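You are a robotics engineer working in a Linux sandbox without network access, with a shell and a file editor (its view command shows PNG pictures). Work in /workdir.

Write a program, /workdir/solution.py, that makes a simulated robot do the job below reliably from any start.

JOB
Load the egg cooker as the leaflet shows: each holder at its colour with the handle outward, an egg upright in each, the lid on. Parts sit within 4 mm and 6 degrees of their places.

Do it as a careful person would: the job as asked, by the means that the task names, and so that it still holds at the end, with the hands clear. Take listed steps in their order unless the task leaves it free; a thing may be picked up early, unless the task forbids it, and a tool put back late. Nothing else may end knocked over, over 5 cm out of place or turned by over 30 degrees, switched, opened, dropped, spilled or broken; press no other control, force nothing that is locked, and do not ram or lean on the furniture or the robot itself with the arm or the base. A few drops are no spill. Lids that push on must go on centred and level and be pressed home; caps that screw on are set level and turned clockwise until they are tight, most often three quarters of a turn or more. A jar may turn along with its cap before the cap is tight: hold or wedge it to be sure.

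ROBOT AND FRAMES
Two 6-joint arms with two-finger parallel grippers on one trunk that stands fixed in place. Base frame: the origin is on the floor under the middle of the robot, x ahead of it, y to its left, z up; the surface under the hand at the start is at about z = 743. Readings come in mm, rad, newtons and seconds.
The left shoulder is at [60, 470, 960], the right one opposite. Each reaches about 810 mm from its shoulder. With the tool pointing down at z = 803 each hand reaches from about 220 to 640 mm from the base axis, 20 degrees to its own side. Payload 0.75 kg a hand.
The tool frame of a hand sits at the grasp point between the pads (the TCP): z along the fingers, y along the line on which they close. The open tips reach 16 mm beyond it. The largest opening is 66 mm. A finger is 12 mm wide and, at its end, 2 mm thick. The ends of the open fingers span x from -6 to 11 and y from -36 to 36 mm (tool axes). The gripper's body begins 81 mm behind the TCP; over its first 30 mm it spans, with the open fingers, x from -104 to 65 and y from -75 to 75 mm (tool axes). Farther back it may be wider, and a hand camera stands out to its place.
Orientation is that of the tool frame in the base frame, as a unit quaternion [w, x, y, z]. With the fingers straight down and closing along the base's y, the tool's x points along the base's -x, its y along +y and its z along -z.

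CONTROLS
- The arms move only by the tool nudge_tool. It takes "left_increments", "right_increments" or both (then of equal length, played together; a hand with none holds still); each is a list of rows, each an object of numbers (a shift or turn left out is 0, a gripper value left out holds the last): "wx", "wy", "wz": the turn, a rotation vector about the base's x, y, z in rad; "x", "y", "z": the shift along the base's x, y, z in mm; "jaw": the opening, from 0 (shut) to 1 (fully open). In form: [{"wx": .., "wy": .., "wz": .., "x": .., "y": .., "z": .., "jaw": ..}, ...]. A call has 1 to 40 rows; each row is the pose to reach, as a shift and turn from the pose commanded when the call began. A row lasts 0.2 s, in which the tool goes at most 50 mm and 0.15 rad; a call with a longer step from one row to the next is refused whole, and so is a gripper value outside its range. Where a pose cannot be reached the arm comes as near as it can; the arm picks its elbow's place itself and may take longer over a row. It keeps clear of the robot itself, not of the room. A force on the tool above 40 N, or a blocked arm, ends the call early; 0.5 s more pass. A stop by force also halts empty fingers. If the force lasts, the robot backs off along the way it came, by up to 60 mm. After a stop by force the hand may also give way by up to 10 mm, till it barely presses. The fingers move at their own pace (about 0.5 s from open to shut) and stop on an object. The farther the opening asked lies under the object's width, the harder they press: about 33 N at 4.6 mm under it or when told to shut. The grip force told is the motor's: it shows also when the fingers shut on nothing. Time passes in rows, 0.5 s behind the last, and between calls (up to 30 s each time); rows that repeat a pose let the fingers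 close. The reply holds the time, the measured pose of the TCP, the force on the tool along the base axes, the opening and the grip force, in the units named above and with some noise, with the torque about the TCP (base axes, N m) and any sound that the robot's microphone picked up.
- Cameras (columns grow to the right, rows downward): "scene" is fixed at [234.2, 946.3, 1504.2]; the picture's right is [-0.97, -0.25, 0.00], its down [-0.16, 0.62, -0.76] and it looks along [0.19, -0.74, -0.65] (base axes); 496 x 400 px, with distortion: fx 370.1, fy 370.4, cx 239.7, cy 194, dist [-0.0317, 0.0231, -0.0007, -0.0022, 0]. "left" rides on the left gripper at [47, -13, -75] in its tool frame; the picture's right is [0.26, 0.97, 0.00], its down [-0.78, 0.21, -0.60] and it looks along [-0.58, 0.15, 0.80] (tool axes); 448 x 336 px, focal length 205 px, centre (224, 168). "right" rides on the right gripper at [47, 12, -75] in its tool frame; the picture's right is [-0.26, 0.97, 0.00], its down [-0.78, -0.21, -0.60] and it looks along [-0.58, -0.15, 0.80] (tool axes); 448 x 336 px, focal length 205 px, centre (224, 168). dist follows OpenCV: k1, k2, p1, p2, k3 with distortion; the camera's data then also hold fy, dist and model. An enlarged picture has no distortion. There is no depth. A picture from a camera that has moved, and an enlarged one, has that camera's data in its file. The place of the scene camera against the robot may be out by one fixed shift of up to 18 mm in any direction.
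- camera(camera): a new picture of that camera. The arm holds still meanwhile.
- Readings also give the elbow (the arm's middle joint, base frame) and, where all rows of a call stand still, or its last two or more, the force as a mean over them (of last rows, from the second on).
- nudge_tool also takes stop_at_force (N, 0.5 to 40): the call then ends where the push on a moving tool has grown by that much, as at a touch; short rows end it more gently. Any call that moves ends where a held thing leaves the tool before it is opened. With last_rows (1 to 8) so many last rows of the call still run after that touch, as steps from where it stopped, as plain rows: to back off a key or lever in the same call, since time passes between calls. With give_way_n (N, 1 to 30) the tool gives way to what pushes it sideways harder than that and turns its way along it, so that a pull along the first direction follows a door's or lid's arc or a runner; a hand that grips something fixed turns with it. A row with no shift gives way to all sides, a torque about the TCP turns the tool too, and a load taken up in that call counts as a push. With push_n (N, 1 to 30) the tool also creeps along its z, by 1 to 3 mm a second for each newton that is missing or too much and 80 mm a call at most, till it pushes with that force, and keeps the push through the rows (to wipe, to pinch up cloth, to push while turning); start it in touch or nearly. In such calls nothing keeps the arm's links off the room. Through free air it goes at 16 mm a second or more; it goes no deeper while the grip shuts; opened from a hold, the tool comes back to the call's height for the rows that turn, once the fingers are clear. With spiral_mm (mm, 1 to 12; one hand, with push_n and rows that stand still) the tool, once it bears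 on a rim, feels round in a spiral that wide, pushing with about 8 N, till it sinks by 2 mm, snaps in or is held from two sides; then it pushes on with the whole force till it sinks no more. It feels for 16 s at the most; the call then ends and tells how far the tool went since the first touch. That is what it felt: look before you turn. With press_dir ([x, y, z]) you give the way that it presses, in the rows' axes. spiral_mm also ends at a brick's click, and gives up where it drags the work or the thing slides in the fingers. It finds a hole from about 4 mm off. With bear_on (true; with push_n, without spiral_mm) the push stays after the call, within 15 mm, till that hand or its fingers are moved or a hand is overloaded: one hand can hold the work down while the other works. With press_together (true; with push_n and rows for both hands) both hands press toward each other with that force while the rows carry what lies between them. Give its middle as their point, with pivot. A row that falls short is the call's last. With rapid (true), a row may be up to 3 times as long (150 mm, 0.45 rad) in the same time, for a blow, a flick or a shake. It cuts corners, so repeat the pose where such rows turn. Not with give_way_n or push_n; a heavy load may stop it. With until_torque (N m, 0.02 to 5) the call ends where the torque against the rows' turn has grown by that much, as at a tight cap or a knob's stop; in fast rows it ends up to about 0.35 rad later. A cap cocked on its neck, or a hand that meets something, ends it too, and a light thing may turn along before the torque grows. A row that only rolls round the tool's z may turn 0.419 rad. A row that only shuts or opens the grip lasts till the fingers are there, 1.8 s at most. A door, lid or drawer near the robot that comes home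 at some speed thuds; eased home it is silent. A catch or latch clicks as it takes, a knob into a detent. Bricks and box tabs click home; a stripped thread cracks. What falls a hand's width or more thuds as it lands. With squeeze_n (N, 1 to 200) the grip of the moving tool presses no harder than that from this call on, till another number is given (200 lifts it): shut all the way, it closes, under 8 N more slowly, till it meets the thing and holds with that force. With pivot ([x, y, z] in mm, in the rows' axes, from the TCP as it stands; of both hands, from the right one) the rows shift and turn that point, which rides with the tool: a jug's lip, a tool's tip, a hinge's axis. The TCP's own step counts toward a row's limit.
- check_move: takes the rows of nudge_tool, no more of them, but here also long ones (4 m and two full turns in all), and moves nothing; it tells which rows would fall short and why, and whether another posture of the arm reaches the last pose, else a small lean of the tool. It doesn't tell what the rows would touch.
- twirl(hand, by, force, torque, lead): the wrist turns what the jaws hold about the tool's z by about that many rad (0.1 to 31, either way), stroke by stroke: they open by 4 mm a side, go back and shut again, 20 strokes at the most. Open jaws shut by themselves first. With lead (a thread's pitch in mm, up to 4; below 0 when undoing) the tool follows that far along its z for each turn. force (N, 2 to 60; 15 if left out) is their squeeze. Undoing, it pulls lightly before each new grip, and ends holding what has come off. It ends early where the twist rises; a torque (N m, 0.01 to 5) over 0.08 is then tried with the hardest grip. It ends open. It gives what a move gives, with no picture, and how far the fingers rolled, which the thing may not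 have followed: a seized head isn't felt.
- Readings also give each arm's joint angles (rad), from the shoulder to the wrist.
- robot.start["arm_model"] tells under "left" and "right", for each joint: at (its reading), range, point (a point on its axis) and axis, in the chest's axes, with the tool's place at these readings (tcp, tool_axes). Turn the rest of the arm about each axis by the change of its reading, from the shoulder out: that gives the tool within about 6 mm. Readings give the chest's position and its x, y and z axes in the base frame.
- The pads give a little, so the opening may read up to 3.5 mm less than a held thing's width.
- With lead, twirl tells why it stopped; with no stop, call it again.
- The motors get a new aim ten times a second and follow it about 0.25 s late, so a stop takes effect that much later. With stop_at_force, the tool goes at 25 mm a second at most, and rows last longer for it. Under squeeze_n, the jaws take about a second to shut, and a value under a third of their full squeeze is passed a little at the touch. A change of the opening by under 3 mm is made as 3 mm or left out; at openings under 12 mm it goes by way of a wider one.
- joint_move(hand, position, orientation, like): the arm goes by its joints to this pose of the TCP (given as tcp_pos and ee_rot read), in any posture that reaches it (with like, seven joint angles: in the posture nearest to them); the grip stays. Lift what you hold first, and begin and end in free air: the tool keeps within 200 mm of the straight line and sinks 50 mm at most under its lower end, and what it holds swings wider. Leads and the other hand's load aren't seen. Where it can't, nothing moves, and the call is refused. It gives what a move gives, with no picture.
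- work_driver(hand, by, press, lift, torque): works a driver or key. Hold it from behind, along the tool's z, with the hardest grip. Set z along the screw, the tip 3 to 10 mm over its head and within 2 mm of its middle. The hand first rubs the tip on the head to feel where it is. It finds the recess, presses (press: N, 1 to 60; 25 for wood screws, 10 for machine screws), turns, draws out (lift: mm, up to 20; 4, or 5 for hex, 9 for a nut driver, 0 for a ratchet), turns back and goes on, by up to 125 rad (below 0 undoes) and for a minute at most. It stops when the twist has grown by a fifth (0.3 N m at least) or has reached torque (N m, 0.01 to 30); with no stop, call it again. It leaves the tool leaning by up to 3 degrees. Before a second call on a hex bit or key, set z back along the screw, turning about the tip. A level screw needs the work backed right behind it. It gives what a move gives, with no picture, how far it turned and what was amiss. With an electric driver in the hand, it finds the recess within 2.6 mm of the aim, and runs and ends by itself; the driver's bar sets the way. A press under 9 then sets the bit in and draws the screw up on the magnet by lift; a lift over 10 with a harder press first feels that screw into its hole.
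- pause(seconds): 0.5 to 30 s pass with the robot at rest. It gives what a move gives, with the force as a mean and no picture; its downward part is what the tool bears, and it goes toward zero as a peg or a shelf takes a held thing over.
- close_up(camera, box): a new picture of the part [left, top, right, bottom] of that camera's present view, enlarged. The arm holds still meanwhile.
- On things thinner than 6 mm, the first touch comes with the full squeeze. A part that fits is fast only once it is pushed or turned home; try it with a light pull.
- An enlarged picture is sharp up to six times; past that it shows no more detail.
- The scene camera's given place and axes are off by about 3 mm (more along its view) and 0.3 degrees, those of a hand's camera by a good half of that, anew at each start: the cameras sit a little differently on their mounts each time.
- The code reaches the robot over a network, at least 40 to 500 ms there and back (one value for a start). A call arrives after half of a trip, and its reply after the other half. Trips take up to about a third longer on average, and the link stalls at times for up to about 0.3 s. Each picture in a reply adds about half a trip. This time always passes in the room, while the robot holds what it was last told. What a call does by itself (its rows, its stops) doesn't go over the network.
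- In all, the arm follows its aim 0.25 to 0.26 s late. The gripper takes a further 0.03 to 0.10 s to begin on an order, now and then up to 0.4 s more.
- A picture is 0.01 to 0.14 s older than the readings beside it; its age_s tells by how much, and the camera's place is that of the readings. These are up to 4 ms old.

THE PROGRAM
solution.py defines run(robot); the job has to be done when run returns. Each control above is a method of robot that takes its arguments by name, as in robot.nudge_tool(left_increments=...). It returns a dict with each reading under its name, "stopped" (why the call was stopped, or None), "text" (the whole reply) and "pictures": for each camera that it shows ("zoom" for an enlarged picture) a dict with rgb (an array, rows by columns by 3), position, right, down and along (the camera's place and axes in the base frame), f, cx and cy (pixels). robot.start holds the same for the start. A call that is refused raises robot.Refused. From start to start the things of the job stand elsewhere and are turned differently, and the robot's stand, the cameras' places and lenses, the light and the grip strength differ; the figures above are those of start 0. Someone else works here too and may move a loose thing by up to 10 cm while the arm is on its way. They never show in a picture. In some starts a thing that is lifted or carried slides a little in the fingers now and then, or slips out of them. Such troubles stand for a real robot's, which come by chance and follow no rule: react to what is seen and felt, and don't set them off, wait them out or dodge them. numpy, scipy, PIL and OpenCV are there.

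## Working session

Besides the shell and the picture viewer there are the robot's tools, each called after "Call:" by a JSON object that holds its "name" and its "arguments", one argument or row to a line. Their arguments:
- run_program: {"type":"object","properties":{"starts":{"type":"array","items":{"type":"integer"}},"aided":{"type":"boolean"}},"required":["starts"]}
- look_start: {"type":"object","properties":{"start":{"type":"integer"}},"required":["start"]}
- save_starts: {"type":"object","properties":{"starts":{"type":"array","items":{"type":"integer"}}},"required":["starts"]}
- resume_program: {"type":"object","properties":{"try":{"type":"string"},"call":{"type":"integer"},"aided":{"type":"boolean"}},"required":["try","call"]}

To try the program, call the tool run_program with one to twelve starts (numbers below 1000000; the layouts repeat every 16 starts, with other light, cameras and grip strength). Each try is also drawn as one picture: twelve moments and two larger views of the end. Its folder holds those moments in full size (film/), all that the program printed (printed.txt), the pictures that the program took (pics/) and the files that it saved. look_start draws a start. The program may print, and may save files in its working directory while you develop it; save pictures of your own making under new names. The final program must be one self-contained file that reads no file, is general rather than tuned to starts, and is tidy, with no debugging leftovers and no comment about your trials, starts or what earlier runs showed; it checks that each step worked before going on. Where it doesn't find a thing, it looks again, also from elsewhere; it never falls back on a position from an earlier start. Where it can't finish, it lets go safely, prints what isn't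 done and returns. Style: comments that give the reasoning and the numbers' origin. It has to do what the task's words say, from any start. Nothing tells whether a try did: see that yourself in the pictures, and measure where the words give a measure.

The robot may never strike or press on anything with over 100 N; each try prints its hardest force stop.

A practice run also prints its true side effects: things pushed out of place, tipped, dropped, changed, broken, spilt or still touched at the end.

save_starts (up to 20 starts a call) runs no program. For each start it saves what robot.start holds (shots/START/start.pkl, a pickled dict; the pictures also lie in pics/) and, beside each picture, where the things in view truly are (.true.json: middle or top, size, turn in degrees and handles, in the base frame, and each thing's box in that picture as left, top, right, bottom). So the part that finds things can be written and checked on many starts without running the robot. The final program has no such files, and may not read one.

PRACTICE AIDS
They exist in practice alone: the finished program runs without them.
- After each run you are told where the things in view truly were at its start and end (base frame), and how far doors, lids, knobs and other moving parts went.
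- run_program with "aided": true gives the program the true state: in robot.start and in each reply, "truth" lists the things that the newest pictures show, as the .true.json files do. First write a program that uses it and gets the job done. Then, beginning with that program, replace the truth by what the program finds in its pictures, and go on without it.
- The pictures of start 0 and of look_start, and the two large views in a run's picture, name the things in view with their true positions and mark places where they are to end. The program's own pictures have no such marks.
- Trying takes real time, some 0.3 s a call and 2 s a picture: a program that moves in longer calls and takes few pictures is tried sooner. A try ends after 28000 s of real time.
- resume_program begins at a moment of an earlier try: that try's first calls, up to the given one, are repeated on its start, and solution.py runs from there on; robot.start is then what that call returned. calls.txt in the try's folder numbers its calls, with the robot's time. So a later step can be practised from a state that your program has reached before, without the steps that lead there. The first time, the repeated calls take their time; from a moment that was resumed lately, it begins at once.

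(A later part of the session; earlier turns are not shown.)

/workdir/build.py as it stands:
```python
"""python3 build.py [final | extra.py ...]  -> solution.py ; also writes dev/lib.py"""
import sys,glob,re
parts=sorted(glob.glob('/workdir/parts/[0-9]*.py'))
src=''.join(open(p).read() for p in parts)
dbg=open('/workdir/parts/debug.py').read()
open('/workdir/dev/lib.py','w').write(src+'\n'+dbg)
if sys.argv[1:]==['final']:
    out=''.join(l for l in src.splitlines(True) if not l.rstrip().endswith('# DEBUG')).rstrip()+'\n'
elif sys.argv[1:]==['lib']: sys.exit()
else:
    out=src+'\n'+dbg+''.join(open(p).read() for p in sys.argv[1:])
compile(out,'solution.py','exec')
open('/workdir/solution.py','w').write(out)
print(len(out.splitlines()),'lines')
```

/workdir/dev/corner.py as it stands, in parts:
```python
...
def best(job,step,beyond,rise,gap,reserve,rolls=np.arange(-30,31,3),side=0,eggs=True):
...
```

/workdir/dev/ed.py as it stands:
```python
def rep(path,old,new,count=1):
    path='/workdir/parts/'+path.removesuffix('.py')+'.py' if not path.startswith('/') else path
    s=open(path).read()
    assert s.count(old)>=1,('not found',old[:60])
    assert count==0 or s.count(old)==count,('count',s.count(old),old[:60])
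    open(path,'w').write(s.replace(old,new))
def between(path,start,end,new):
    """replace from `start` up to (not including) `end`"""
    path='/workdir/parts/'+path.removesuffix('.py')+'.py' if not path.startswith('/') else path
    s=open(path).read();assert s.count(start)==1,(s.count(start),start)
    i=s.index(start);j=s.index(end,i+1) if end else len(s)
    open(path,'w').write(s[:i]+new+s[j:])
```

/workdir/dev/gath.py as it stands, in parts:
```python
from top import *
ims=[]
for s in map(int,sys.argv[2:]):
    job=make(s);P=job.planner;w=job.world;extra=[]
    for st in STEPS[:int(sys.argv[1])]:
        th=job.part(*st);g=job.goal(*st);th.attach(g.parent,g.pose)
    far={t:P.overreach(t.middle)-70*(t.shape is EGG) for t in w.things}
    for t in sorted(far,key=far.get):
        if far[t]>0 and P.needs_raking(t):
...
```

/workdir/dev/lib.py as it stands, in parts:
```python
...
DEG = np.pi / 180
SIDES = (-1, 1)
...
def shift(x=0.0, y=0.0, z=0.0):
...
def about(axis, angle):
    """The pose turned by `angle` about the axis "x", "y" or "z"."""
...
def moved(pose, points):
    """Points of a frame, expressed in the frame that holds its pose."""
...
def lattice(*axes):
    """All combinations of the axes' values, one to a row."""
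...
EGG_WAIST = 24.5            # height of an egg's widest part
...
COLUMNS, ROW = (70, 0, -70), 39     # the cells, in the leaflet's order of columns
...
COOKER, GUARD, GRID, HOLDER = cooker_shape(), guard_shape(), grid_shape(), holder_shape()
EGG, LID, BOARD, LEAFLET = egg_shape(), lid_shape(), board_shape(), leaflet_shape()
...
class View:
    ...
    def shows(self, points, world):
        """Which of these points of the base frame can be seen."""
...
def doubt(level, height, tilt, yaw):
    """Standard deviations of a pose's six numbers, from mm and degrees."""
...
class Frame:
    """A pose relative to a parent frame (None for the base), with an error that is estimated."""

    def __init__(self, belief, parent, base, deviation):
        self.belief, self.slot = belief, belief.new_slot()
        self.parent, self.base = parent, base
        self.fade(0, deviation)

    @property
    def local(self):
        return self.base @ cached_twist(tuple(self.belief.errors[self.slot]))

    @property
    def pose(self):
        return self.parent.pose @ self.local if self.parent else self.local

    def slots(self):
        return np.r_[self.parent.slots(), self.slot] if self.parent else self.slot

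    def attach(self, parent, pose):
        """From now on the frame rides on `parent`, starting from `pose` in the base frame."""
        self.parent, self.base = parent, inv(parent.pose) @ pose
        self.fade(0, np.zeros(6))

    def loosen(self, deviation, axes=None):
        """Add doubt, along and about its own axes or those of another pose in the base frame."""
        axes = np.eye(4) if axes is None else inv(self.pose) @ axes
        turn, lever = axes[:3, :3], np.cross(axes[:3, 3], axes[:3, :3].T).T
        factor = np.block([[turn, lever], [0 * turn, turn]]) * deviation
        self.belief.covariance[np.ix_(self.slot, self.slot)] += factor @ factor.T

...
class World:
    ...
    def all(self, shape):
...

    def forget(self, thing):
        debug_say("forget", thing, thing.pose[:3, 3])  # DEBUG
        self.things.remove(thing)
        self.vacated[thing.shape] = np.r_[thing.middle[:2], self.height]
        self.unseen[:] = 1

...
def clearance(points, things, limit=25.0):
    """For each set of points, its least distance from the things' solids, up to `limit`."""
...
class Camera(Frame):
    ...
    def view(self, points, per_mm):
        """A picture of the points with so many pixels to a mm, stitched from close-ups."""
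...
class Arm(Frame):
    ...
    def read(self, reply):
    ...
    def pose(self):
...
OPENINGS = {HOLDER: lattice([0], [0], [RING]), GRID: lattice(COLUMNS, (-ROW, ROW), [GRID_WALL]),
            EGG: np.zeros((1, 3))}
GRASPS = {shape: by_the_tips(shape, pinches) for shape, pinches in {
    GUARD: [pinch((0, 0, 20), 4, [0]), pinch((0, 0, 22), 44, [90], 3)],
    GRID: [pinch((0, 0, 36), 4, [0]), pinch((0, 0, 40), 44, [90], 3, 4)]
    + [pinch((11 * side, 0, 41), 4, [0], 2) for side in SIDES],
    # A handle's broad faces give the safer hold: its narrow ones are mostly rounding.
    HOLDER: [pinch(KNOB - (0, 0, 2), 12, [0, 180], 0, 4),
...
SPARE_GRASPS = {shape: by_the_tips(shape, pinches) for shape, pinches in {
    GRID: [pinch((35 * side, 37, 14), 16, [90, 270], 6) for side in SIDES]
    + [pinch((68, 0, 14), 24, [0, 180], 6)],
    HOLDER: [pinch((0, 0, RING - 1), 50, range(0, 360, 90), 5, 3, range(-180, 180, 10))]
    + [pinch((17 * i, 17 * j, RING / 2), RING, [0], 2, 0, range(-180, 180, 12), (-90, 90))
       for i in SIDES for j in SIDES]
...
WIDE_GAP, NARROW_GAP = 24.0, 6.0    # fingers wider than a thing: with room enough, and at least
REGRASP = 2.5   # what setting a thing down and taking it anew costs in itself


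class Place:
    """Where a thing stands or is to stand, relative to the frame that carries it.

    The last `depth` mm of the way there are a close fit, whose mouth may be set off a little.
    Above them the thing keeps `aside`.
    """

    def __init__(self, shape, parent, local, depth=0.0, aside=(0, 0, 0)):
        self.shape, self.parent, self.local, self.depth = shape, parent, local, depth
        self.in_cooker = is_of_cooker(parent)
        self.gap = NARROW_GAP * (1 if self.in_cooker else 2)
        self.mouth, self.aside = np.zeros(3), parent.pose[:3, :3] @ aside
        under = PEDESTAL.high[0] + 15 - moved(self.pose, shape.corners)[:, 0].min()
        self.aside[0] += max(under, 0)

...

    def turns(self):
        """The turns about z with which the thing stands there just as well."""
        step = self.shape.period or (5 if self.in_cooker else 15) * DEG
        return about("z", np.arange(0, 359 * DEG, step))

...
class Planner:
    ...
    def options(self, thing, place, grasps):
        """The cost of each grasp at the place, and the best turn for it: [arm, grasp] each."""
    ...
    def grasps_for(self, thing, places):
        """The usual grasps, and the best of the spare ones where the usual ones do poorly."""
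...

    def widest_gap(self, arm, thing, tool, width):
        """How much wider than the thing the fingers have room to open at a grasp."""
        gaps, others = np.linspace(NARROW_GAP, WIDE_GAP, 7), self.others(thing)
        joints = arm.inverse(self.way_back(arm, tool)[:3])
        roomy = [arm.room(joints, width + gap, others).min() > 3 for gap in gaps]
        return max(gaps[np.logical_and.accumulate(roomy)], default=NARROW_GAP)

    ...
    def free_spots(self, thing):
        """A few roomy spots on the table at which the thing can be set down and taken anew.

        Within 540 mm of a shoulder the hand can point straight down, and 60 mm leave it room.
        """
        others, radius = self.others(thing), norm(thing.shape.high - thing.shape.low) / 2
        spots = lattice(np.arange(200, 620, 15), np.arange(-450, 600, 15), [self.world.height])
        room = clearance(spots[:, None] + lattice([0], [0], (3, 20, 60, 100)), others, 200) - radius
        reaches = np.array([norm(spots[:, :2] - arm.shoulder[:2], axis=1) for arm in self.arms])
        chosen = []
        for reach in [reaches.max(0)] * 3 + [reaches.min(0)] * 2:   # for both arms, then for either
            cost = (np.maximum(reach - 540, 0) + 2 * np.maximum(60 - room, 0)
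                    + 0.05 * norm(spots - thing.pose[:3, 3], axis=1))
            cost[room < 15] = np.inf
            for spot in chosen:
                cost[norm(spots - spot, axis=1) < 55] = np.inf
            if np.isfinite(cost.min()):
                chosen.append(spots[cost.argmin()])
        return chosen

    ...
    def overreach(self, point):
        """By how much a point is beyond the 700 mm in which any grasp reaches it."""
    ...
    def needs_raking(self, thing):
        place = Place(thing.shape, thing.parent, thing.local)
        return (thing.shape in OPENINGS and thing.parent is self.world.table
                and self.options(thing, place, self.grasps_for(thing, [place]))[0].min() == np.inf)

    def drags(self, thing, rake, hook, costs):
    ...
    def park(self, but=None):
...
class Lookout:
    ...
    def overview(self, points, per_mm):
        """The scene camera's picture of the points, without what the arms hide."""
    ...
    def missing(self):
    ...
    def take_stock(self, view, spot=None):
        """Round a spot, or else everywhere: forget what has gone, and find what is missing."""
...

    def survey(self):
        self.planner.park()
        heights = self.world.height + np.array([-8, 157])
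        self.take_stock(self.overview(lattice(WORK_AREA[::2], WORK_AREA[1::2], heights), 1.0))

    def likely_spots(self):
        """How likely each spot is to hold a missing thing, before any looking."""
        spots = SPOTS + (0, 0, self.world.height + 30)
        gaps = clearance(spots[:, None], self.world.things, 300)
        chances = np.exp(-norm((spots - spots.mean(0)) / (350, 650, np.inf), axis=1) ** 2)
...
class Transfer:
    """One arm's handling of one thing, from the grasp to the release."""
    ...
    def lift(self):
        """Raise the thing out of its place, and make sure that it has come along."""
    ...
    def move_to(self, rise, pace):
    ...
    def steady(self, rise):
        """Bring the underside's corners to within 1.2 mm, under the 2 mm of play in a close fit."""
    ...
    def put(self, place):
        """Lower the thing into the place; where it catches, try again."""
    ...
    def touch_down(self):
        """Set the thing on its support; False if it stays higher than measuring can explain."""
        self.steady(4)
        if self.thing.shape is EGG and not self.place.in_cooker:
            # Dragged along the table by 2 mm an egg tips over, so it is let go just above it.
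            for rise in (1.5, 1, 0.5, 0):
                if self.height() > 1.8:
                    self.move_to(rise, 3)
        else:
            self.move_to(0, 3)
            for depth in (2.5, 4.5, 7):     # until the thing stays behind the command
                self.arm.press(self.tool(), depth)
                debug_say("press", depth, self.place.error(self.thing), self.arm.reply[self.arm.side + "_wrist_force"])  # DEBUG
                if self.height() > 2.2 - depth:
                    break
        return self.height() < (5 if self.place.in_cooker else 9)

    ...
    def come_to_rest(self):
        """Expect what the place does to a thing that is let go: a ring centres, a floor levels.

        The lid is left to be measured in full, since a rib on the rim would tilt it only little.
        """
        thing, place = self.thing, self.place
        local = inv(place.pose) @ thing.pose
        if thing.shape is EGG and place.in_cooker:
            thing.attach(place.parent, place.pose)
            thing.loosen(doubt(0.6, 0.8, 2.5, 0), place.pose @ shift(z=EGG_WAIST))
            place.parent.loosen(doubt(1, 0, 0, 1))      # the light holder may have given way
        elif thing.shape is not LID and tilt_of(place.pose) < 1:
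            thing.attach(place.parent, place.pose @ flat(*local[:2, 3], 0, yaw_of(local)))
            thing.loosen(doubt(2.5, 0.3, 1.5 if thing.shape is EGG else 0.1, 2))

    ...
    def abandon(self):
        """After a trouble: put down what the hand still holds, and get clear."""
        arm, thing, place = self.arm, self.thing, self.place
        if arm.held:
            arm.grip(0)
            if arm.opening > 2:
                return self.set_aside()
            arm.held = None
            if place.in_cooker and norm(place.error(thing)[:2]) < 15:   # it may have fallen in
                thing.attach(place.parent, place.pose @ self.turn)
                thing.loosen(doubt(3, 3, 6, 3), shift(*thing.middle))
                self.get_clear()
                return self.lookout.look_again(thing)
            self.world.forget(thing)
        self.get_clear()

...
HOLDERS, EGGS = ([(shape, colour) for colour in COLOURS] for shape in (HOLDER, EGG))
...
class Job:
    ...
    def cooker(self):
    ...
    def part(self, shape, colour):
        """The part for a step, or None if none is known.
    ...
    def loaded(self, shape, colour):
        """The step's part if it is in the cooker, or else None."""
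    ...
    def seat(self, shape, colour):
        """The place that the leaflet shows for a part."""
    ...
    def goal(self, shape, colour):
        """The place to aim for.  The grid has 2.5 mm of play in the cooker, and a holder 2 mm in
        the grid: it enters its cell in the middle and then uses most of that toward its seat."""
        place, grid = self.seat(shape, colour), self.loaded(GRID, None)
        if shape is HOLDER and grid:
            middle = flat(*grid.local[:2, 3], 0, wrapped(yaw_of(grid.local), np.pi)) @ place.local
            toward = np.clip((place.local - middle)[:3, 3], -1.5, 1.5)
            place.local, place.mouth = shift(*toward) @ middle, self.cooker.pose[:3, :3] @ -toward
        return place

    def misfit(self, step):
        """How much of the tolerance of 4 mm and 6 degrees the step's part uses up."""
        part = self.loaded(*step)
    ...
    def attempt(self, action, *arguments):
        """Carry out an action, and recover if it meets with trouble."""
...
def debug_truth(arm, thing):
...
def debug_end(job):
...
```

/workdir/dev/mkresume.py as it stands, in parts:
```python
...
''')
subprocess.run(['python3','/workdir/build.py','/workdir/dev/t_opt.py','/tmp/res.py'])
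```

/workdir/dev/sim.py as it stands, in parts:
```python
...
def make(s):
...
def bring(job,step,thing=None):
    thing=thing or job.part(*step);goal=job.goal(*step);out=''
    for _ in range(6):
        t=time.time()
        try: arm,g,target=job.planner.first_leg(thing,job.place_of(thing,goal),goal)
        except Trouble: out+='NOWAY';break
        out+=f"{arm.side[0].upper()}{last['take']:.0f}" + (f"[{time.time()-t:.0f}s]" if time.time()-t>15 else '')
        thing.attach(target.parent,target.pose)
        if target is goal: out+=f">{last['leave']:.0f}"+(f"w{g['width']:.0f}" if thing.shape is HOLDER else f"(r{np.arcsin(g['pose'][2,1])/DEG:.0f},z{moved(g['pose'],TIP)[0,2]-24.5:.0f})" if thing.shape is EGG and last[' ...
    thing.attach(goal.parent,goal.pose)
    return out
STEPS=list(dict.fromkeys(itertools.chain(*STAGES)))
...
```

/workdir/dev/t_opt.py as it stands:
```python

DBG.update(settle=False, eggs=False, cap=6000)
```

```bash
cd /workdir && cp -r parts parts_v8 && grep -n "WORK_AREA\|SPOTS" parts/*.py | cut -c1-150; grep -n "saved" runs/045_start810005/log.txt | sed -n 9,20p; grep -n "plan" runs/045_start810005/log.txt | cut -c1-170 | sed -n 8,30p
```

```text
parts/4_belief.py:110:WORK_AREA = (190, -720, 950, 860)   # x and y from and to: what the arms reach, and a little more
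parts/4_belief.py:111:SPOTS = lattice(np.arange(230, 860, 40), np.arange(-560, 780, 40), [0])     # for searching it
parts/4_belief.py:140:        self.unseen = np.ones(len(SPOTS))   # the chance that a missing thing there was overlooked
parts/7_look.py:132:        area = WORK_AREA if spot is None else around(spot, 190)
parts/7_look.py:140:        plain = ((SPOTS[:, :2] - 30 > area[:2]) & (SPOTS[:, :2] + 30 < area[2:])).all(1)
parts/7_look.py:142:            plain &= view.shows(SPOTS + corner, world)
parts/7_look.py:148:        self.take_stock(self.overview(lattice(WORK_AREA[::2], WORK_AREA[1::2], heights), 1.0))
parts/7_look.py:152:        spots = SPOTS + (0, 0, self.world.height + 30)
parts/7_look.py:163:        nearness = np.exp(-(norm(SPOTS[:, None] - SPOTS, axis=2) / 70) ** 2)
parts/7_look.py:168:            spot = SPOTS[best] + (0, 0, self.world.height + 20)
339:saved 8 t = 851.0
373:saved 9 t = 947.5
413:saved 10 t = 1010.9
448:saved 11 t = 1060.1
475:saved 12 t = 1119.6
511:saved 13 t = 1178.5
543:saved 14 t = 1290.4
571:saved 15 t = 1356.3
596:saved 16 t = 1414.7
623:saved 17 t = 1481.1
652:saved 18 t = 1554.1
677:saved 19 t = 1633.5
273:[696] plan blue holder take [0.4 0. ] leave [0.6 inf] -> left 0.9 goal lean/roll [-18.   0.] w 12.0 tips [ 1.2 29.  95.2] 1
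308:[795] plan white holder take [0.  0.2] leave [1.8 inf] -> left 2.8 goal lean/roll [-30.   0.] w 12.0 tips [ 2.  29.  95.5] 1
345:[891] plan green holder take [inf 1.6] leave [0.1 0.9] -> right 5.6 [290.  30.] lean/roll [42.  0.] w 18.0 tips [ 0.  31.7 96. ] 61
374:[948] plan green holder take [0.  0.2] leave [0.1 0.9] -> left 0.2 goal lean/roll [6. 0.] w 12.0 tips [-0.4 29.  95. ] 1
415:[1011] plan yellow holder take [0.3 0. ] leave [0.1 6. ] -> left 0.5 goal lean/roll [-24.   0.] w 12.0 tips [-1.6 29.  95.3] 1
450:[1060] plan red holder take [inf 0.1] leave [ 0. inf] -> right 2.8 [305. -15.] lean/roll [6. 0.] w 12.0 tips [ 0.4 29.  95. ] 2
476:[1120] plan red holder take [0.1 0.1] leave [ 0. inf] -> left 0.1 goal lean/roll [-0.  0.] w 12.0 tips [-0. 29. 95.] 1
520:[1218] plan egg take [16.4  0. ] leave [3.6 inf] -> right 7.9 [290. -75.] lean/roll [-0.  0.] w 43.0 tips [ 0.   0.  19.5] 6
544:[1290] plan egg take [0.2 0. ] leave [3.4 inf] -> left 5.1 goal lean/roll [-23.4 -12. ] w 43.36 tips [-0.6  0.3 27.3] 1
573:[1356] plan egg take [inf  0.] leave [0.7 inf] -> right 3.9 [320.   0.] lean/roll [6. 0.] w 43.0 tips [-0.5  0.  19.5] 2
597:[1415] plan egg take [0.1 0.1] leave [0.8 inf] -> left 1.4 goal lean/roll [-12.   0.] w 43.0 tips [ 0.4  0.  23.5] 1
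625:[1481] plan egg take [inf 0.3] leave [3.4 inf] -> right 8.0 [275. -45.] lean/roll [6. 0.] w 43.0 tips [-0.5  0.  19.5] 6
653:[1554] plan egg take [0.1 0. ] leave [3.6 inf] -> left 5.3 goal lean/roll [18.  3.] w 42.5725 tips [ 0.9 -0.1 30.3] 1
679:[1634] plan egg take [inf 0.4] leave [3.9 inf] -> right 8.7 [275. -45.] lean/roll [6. 0.] w 43.0 tips [-0.5  0.  19.5] 6
704:[1712] plan egg take [0.1 0. ] leave [ 4. inf] -> left 5.8 goal lean/roll [  5.8 -15. ] w 43.5625 tips [ 0.2  0.4 27.4] 1
731:[1782] plan egg take [inf 0.9] leave [0.7 inf] -> right 5.1 [275.  45.] lean/roll [24.  0.] w 43.0 tips [-2.   0.  19.9] 4
758:[1851] plan egg take [0.  0.1] leave [0.7 inf] -> left 1.2 goal lean/roll [-6.  0.] w 43.0 tips [ 0.2  0.  23.5] 1
785:[1914] plan egg take [inf 0.9] leave [4.6 inf] -> right 10.2 [275.  45.] lean/roll [24.  0.] w 43.0 tips [-2.   0.  19.9] 6
811:[1999] plan egg take [0.  0.1] leave [4.5 inf] -> left 6.2 goal lean/roll [18. -3.] w 42.5725 tips [ 0.9  0.1 30.3] 1
850:[2113] plan lid take [0.4 inf] leave [ 0.2 27.3] -> left 0.8 goal lean/roll [24.  0.] w 22.0 tips [-1.2 -1.2 20.3] 1
885:[2225] plan lid take [ 0.1 31.3] leave [ 0.2 26.8] -> left 0.3 goal lean/roll [18.  0.] w 22.0 tips [-0.3 -1.2 20.2] 1
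```

View /workdir/shots/300127/pics/000_scene.png

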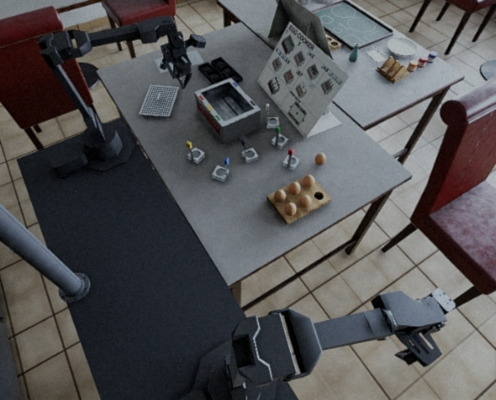

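```bash
cd /workdir && cat > /tmp/e3.py <<'EOF'
import sys; sys.path.insert(0,'/workdir/dev')
from ed import rep
rep('4_belief','''WORK_AREA = (190, -720, 950, 860)   # x and y from and to: what the arms reach, and a little more
SPOTS = lattice(np.arange(230, 860, 40), np.arange(-560, 780, 40), [0])     # for searching it
''','''# The work area's x and y from and to, and spots for searching it.  It runs from the robot's plate
# to a little beyond the arms' reach, and over the table's length to both sides of the cooker.
WORK_AREA = np.array([190, -790, 950, 790])
SPOTS = lattice(np.arange(230, 860, 40), np.arange(-680, 681, 40), [0])
''')
rep('4_belief','''    def forget(self, thing):
''','''    @property
    def centre(self):
        """The y at which the work area has its middle: the cooker's, once that is found."""
        return next((cooker.pose[1, 3] for cooker in self.all(COOKER)), 0.0)

    @property
    def area(self):
        return WORK_AREA + (0, self.centre) * 2

    @property
    def spots(self):
        return SPOTS + (0, self.centre, self.height)

    def forget(self, thing):
''')
rep('7_look','area = WORK_AREA if spot is None','area = world.area if spot is None')
rep('7_look','''        plain = ((SPOTS[:, :2] - 30 > area[:2]) & (SPOTS[:, :2] + 30 < area[2:])).all(1)
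        for corner in lattice((-25, 25), (-25, 25), [world.height + 10]):
            plain &= view.shows(SPOTS + corner, world)
''','''        spots = world.spots
        plain = ((spots[:, :2] - 30 > area[:2]) & (spots[:, :2] + 30 < area[2:])).all(1)
        for corner in lattice((-25, 25), (-25, 25), [10]):
            plain &= view.shows(spots + corner, world)
''')
rep('7_look','''    def survey(self):
        self.planner.park()
        heights = self.world.height + np.array([-8, 157])
        self.take_stock(self.overview(lattice(WORK_AREA[::2], WORK_AREA[1::2], heights), 1.0))
''','''    def survey(self):
        """Take stock by the scene camera, and again if the work turns out to lie to one side."""
        self.planner.park()
        for _ in range(2):
            area, heights = self.world.area, self.world.height + np.array([-8, 157])
            self.take_stock(self.overview(lattice(area[::2], area[1::2], heights), 1.0))
            if not self.missing() or abs(self.world.area[1] - area[1]) < 150:
                break
''')
rep('7_look','spots = SPOTS + (0, 0, self.world.height + 30)','spots = self.world.spots + (0, 0, 30)')
rep('7_look','spot = SPOTS[best] + (0, 0, self.world.height + 20)','spot = self.world.spots[best] + (0, 0, 20)')
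rep('6_plan','''        spots = lattice(np.arange(200, 620, 15), np.arange(-450, 600, 15), [self.world.height])
''','''        spots = lattice(np.arange(200, 620, 15), np.arange(-900, 901, 15), [self.world.height])
        spots = spots[np.abs(spots[:, 1] - self.world.centre) < 520]    # clear of the table's ends
''')
# release height
rep('6_plan','''    Above them the thing keeps `aside`.
''','''    Above them the thing keeps `aside`.  Once let go, it sinks by a further `drop`.
''')
rep('6_plan','''        self.mouth, self.aside = np.zeros(3), parent.pose[:3, :3] @ aside
''','''        self.mouth, self.aside, self.drop = np.zeros(3), parent.pose[:3, :3] @ aside, 0.0
''')
rep('8_transfer','''                    self.move_to(rise, 3)
        else:
''','''                    self.move_to(rise, 3)
        elif self.place.drop:
            self.steady(0)
        else:
''')
rep('8_transfer','''            thing.attach(place.parent, place.pose)
            thing.loosen(doubt(0.6, 0.8, 2.5, 0), place.pose @ shift(z=EGG_WAIST))
''','''            thing.attach(place.parent, place.pose @ shift(z=-place.drop))
            thing.loosen(doubt(0.6, 0.8, 2.5, 0), thing.pose @ shift(z=EGG_WAIST))
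''')
EOF
python3 /tmp/e3.py; cat > /tmp/body.py <<'EOF'
def body(job):
    job.world.unseen = np.ones(len(SPOTS))
    old = Job.goal
    def goal(self, shape, colour):
        place = old(self, shape, colour)
        place.drop = DROP[0]; place.local = shift(z=place.drop) @ place.local
        return place
    Job.goal = goal
    DROP = [0]
    Transfer.set_right = lambda self, place: (self.lift(), self.put(place))
    for drops in ((3, 5, 8, 3, 5, 8), (5, 8, 3, 5, 8, 3), (0, 3, 5, 8, 0, 5)):
        for step, DROP[0] in zip(EGGS, drops):
            job.attempt(job.bring, step)
            egg = job.loaded(*step)
            print('drop', DROP[0], step[1], egg and debug_truth(job.arms[0], egg))
    debug_end(job)
EOF
python3 dev/mkresume.py runs/045_start810005 14 /tmp/body.py
```

```text
2481 lines
691 1288.1 s camera
692 1290.4 s nudge_tool
```

Call:
{"name": "resume_program", "arguments": {
  "try": "045_start810005",
  "call": 692,
  "aided": true
}}

```text
start 810005: the program ran to its end; ended at 2678 s after 923 calls; force stops 0; side effects: none; picture: runs/053_start810005/film.png
truly, at the start (base frame, mm): element guard middle [394.0, 415.0, 759.0], turned 84.0 degrees; holder grid middle [784.0, 405.0, 768.0], turned 21.0 degrees; red egg holder middle [563.0, -200.0, 799.0], turned 80.0 degrees; brown egg middle [369.0, -207.0, 771.0], turned -80.0 degrees; yellow egg holder middle [385.0, -75.0, 799.0], turned 104.0 degrees; brown egg middle [444.0, -275.0, 771.0], turned 35.0 degrees; green egg holder middle [616.0, -109.0, 799.0], turned -19.0 degrees; brown egg middle [627.0, -308.0, 777.0], turned -75.0 degrees; blue egg holder middle [459.0, -187.0, 799.0], turned 5.0 degrees; brown egg middle [644.0, -372.0, 777.0], turned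 -75.0 degrees; white egg holder middle [616.0, -24.0, 799.0], turned 88.0 degrees; brown egg middle [690.0, -291.0, 777.0], turned -75.0 degrees; black egg holder middle [350.0, 42.0, 799.0], turned -58.0 degrees; brown egg middle [708.0, -354.0, 777.0], turned -75.0 degrees; cooker lid middle [676.0, 653.0, 758.0], turned -5.0 degrees
truly, at the end (base frame, mm): element guard middle [511.0, 144.0, 789.0], turned 88.0 degrees; holder grid middle [510.0, 145.0, 810.0], turned -91.0 degrees; red egg holder middle [470.0, 216.0, 841.0], turned 89.0 degrees; brown egg middle [475.0, 216.0, 818.0], turned 135.0 degrees; yellow egg holder middle [468.0, 147.0, 841.0], turned 89.0 degrees; brown egg middle [548.0, 74.0, 818.0], turned 69.0 degrees; green egg holder middle [466.0, 77.0, 841.0], turned 89.0 degrees; brown egg middle [549.0, 145.0, 818.0], turned -12.0 degrees; blue egg holder middle [554.0, 215.0, 841.0], turned -91.0 degrees; brown egg middle [550.0, 215.0, 818.0], turned 73.0 degrees; white egg holder middle [553.0, 145.0, 841.0], turned -91.0 degrees; brown egg middle [470.0, 77.0, 818.0], turned 17.0 degrees; black egg holder middle [553.0, 74.0, 841.0], turned -91.0 degrees; brown egg middle [473.0, 147.0, 818.0], turned 57.0 degrees; cooker lid middle [676.0, 653.0, 758.0], turned -5.0 degrees
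drop 3 black est [552.2  73.9 819.9] tilt 1.4 truth [([548.0, 75.0, 818.0], 1, 73.0)]
drop 5 white est [554.7 143.8 819.6] tilt 0.1 truth [([550.0, 145.0, 818.0], 1, 9.0)]
drop 8 blue est [557.1 214.4 819.8] tilt 0.6 truth [([552.0, 215.0, 818.0], 2, 67.0)]
drop 3 green est [474.5  75.  819.2] tilt 1.1 truth [([470.0, 76.0, 818.0], 2, 15.0)]
drop 5 yellow est [476.4 145.9 819.6] tilt 1.1 truth [([472.0, 147.0, 818.0], 1, -117.0)]
drop 8 red est [479.4 215.1 819.2] tilt 0.5 truth [([475.0, 216.0, 818.0], 4, 135.0)]
drop 5 black est [551.7  74.  819.8] tilt 1.2 truth [([547.0, 76.0, 818.0], 1, 69.0)]
drop 8 white est [553.4 144.  819.5] tilt 1.6 truth [([549.0, 145.0, 818.0], 3, -17.0)]
drop 3 blue est [555.3 214.3 819.6] tilt 2.1 truth [([550.0, 215.0, 818.0], 3, 68.0)]
drop 5 green est [474.7  75.6 819.2] tilt 0.8 truth [([470.0, 77.0, 818.0], 3, 15.0)]
drop 8 yellow est [477.1 146.5 819.4] tilt 2.2 truth [([472.0, 147.0, 818.0], 2, 58.0)]
drop 3 red est [479.9 214.8 819.5] tilt 1.3 truth [([475.0, 215.0, 818.0], 1, 135.0)]
drop 0 black est [552.3  73.1 820.2] tilt 1.3 truth [([548.0, 74.0, 818.0], 1, 69.0)]
drop 3 white est [552.9 143.9 819.5] tilt 0.5 truth [([549.0, 145.0, 818.0], 2, -12.0)]
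drop 5 blue est [554.8 214.6 819.8] tilt 1.2 truth [([550.0, 215.0, 818.0], 1, 73.0)]
drop 8 green est [474.6  76.9 819.2] tilt 0.4 truth [([470.0, 78.0, 818.0], 2, 16.0)]
drop 0 yellow est [476.7 145.9 819.6] tilt 0.7 truth [([472.0, 147.0, 818.0], 0, 58.0)]
drop 5 red est [479.4 215.5 819.3] tilt 1.4 truth [([475.0, 216.0, 818.0], 1, 135.0)]
END offset [-5.2  2.3 -0.3] guard:1.9/0 grid:1.2/0 holder:0.7/0,1.9/0,2.7/0,1.0/0,1.1/0,1.6/0 egg:0.8/1,0.9/1,1.7/1,0.1/2,1.1/1,1.5/1 lid:
Not in place: the lid
END offset [-5.2  2.3 -0.3] guard:1.9/0 grid:1.2/0 holder:0.7/0,1.9/0,2.7/0,1.0/0,1.1/0,1.6/0 egg:0.8/1,0.9/1,1.7/1,0.1/2,1.1/1,1.5/1 lid:
```

```bash
cd /workdir && diff -rq parts parts_v8; grep -n "drop" parts/[0-9]*.py | cut -c1-140; cat > /tmp/e4.py <<'EOF'
import sys; sys.path.insert(0,'/workdir/dev')
from ed import rep
rep('6_plan','''    def turns(self):
''','''    @property
    def rest(self):
        return self.pose @ shift(z=-self.drop)

    def turns(self):
''')
rep('6_plan','''    def widest_gap(self, arm, thing, tool, width):
''','''    def least_cost(self, thing, place):
        return self.options(thing, place, self.grasps_for(thing, [place]))[0].min()

    def widest_gap(self, arm, thing, tool, width):
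''')
rep('6_plan','''        place = Place(thing.shape, thing.parent, thing.local)
        return (thing.shape in OPENINGS and thing.parent is self.world.table
                and self.options(thing, place, self.grasps_for(thing, [place]))[0].min() == np.inf)
''','''        return (thing.shape in OPENINGS and thing.parent is self.world.table
                and self.least_cost(thing, Place(thing.shape, thing.parent, thing.local)) == np.inf)
''')
rep('8_transfer','''            thing.attach(place.parent, place.pose @ shift(z=-place.drop))
            thing.loosen(doubt(0.6, 0.8, 2.5, 0), thing.pose @ shift(z=EGG_WAIST))
''','''            thing.attach(place.parent, place.rest)
            thing.loosen(doubt(0.6, 0.8, 2.5, 0), place.rest @ shift(z=EGG_WAIST))
''')
rep('8_transfer','thing.attach(place.parent, place.pose @ self.turn)','thing.attach(place.parent, place.rest @ self.turn)')
rep('9_job','''        the grid: it enters its cell in the middle and then uses most of that toward its seat."""
        place, grid = self.seat(shape, colour), self.loaded(GRID, None)
''','''        the grid: it enters its cell in the middle and then uses most of that toward its seat.

        Where the hand would come down on a handle in every grasp, an egg is let go up to 6 mm
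        early.  It is over 9 mm deep in the ring by then, which guides it home upright.
        """
        place, grid = self.seat(shape, colour), self.loaded(GRID, None)
        egg = shape is EGG and self.part(EGG, colour)
        while egg and place.drop < 6 and self.planner.least_cost(egg, place) > NO_ROOM:
            place.drop, place.local = place.drop + 3, shift(z=3) @ place.local
''')
rep('6_plan','''REGRASP = 2.5   # what setting a thing down and taking it anew costs in itself
''','''REGRASP = 2.5   # what setting a thing down and taking it anew costs in itself
NO_ROOM = 11.0  # what it costs if the hand just touches something
''')
EOF
python3 /tmp/e4.py && python3 build.py final && cd dev && sed -i 's/else .."); *break/&/' sim.py && python3 - <<'EOF'
s=open('sim.py').read()
s=s.replace("    thing.attach(goal.parent,goal.pose)\n    return out","    thing.attach(goal.parent,goal.rest)\n    return out+(f'd{goal.drop:.0f}' if goal.drop else '')")
open('sim.py','w').write(s)
EOF
export OMP_NUM_THREADS=1; (python3 sim.py 920015 300035 0 > /tmp/a.txt &  python3 sim.py 7 50002 34 > /tmp/b.txt; wait); cat /tmp/a.txt /tmp/b.txt; python3 gath.py 2 300127; python3 gath.py 5 300127
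```

```text
Files parts/4_belief.py and parts_v8/4_belief.py differ
Files parts/6_plan.py and parts_v8/6_plan.py differ
Files parts/7_look.py and parts_v8/7_look.py differ
Files parts/8_transfer.py and parts_v8/8_transfer.py differ
parts/6_plan.py:90:    Above them the thing keeps `aside`.  Once let go, it sinks by a further `drop`.
parts/6_plan.py:97:        self.mouth, self.aside, self.drop = np.zeros(3), parent.pose[:3, :3] @ aside, 0.0
parts/8_transfer.py:185:        elif self.place.drop:
parts/8_transfer.py:212:            thing.attach(place.parent, place.pose @ shift(z=-place.drop))
parts/8_transfer.py:279:            drop = self.thing.surroundings(0)[:, 2].min() - self.world.height
parts/8_transfer.py:281:                for tool in shift(z=-np.arange(0, drop + 3, 3)) @ arm.tool.pose:
2317 lines
920015 L0R0>2 L2R0>1 R0R0>5w18 R2R0>6w18 R0L0>12w18 R1>0w18 R0>0w12 R0>1w18 R0>10(r12,z5)d3 R0>5(r12,z6) R0>10(r0,z7)d3 R0>9(r-6,z8)d6 R1>5(r0,z6) R1>16(r6,z8)d6 L0R0>0
300035 L0>0 L0>0 R0L0>10w18 R1L0>3w12 R0L0>2w12 R1>0w18 L0>0w12 R1L0>0w12 R0L0>5(r-12,z3) R0L0>2 R0L0>4(r12,z3) R0L0>9(r30,z3)d6 R1L0>2 R1L0>9(r6,z6) L0>0
0 L0>0 L0>0 R0L0>4w12 R4L0>1w12 R0L0>0w12 R0>0w12 L0>0w12 R0L0>0w12 R0L0>4(r3,z6) R0L0>1 R0L0>4(r-3,z6) R0L0>4(r-15,z3) R1L0>1 R2L0>4(r15,z3) L0>0
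7 L0>2 L4L0>1 R0L0>7w18 NOWAY R0L0>3w18 L1>0w18 L0>0w18 R1L0>0w12 R0L0>8(r0,z6)d3 R0L0>2 R0L0>7(r9,z3) R0L0>11(r-3,z6)d6 R0L0>2 R3L0>9(r9,z8)d3 L0>0
50002 L0>2 L19L0>2 R0L0>12w18 R1L0>7w18 R0L0>6w18 R1>1w18 L0>0w12 R0L0>0w12 R0L0>17(r0,z8)d6 R0L0>9(r0,z8) R0L0>11(r18,z3)d3 R0L0>15(r-3,z6)d6 NOWAY NOWAYd6 L1>1
34 L0>2 L3>1 R0R0>10w18 R0L0>6w18 R0L0>4w18 R0>0w12 L0>0w12 R0L0>0w12 R0L0>10(r0,z7)d3 R0L0>4(r-9,z3) R0L0>10(r0,z8)d3 R0L0>15(r-3,z6)d6 R1L0>3 R1L0>11(r9,z8)d3 L1>0
300127 egg 81 by red holder left 12.0 0 0s
300127 egg 81 by red holder left 12.0 0 0s
```

```bash
cd /workdir && cp -r parts parts_v9 && cd dev && cat > gr.py <<'EOF'
from top import *
def plan(job,egg):
    P=job.planner;w=job.world;rake=w.all(GRID)[0]
    G=np.concatenate([GRASPS[GRID],SPARE_GRASPS[GRID]])
    others=[o for o in P.others(egg) if o is not rake];best=(np.inf,)
    az,side,h=lattice(np.arange(0,360,15)*DEG,SIDES,(6,26)).T
    for hook in about('z',az)@shift(COLUMNS[0],side*ROW,h):
        both=np.vstack([EGG.skin,moved(hook,GRID.skin)])
        if clearance(moved(egg.pose,both),others)<5: continue
        c=P.options(rake,Place(GRID,egg,hook,57-hook[2,3]),G)[0]
        if c.min()>best[0]: continue
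        for heading in about('z',np.arange(0,360,15)*DEG)[:,:3,0]:
            steps=shift(*np.outer(heading,np.arange(0,181,30)));worst=c
            left=[max(P.overreach(p),0) for p in moved(egg.pose@steps,np.array([[0,0,57.]]))]
            for k in range(1,len(steps)):
                if left[k]>=left[k-1] or worst.min()==np.inf or clearance(moved(egg.pose@steps[k],both),others)<5: break
                worst=np.maximum(worst,P.options(rake,Place(GRID,egg,steps[k]@hook,57-hook[2,3]),G)[0])
                t=worst.min()+left[k]/5+k/2
                if t<best[0]: best=(round(t,1),round(worst.min(),1),'left',round(left[0]),round(left[k]),'k',k,'h',hook[2,3],'w',G['width'][worst.min(0).argmin()])
    return [float(x) if not isinstance(x,str) else x for x in best]
for s in map(int,sys.argv[1:]):
    for gone in ('none','holders','eggs too'):
        job=make(s);w=job.world;P=job.planner
        far=sorted([e for e in w.all(EGG) if P.overreach(e.middle)>80 and P.needs_raking(e)],key=lambda e:P.overreach(e.middle))
        if gone!='none': w.things=[t for t in w.things if t.shape is not HOLDER]
        if gone=='eggs too': w.things=[t for t in w.things if t.shape is not EGG or t in far]
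        for e in far:
            print(s,gone,e.pose[:2,3],round(P.overreach(e.middle)),plan(job,e),flush=True);w.things.remove(e)
EOF
export OMP_NUM_THREADS=1; (python3 gr.py 50048 300127 > /tmp/a.txt & python3 gr.py 50002 500007 >/tmp/b.txt; wait); cat /tmp/a.txt /tmp/b.txt; python3 top.py 50048 300127 50002 500007
```

```text
50048 none [ 797. -198.] 108 [20.5, 2.9, 'left', 102.0, 86.0, 'k', 1.0, 'h', 26.0, 'w', 44.0]
50048 none [ 872. -215.] 172 [30.6, 2.6, 'left', 166.0, 137.0, 'k', 1.0, 'h', 26.0, 'w', 4.0]
50048 holders [ 797. -198.] 108 [2.8, 0.8, 'left', 102.0, 0.0, 'k', 4.0, 'h', 26.0, 'w', 4.0]
50048 holders [ 872. -215.] 172 [11.6, 4.3, 'left', 166.0, 22.0, 'k', 6.0, 'h', 26.0, 'w', 24.0]
50048 eggs too [ 797. -198.] 108 [2.7, 0.7, 'left', 102.0, 0.0, 'k', 4.0, 'h', 26.0, 'w', 4.0]
50048 eggs too [ 872. -215.] 172 [6.7, 3.7, 'left', 166.0, 0.0, 'k', 6.0, 'h', 26.0, 'w', 24.0]
300127 none [764.  27.] 151 [inf]
300127 holders [764.  27.] 151 [4.0, 1.5, 'left', 146.0, 0.0, 'k', 5.0, 'h', 26.0, 'w', 4.0]
300127 eggs too [764.  27.] 151 [4.0, 1.5, 'left', 146.0, 0.0, 'k', 5.0, 'h', 26.0, 'w', 4.0]
50002 none [ 826. -382.] 92 [3.0, 1.0, 'left', 86.0, 0.0, 'k', 4.0, 'h', 6.0, 'w', 4.0]
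50002 none [ 821. -317.] 97 [5.0, 2.5, 'left', 91.0, 0.0, 'k', 5.0, 'h', 26.0, 'w', 4.0]
50002 holders [ 826. -382.] 92 [3.0, 1.0, 'left', 86.0, 0.0, 'k', 4.0, 'h', 6.0, 'w', 4.0]
50002 holders [ 821. -317.] 97 [5.0, 2.5, 'left', 91.0, 0.0, 'k', 5.0, 'h', 26.0, 'w', 4.0]
50002 eggs too [ 826. -382.] 92 [2.1, 0.6, 'left', 86.0, 0.0, 'k', 3.0, 'h', 6.0, 'w', 4.0]
50002 eggs too [ 821. -317.] 97 [2.7, 0.7, 'left', 91.0, 0.0, 'k', 4.0, 'h', 26.0, 'w', 4.0]
500007 none [ 785. -164.] 108 [inf]
500007 holders [ 785. -164.] 108 [inf]
500007 eggs too [ 785. -164.] 108 [2.8, 0.8, 'left', 102.0, 0.0, 'k', 4.0, 'h', 6.0, 'w', 4.0]
```

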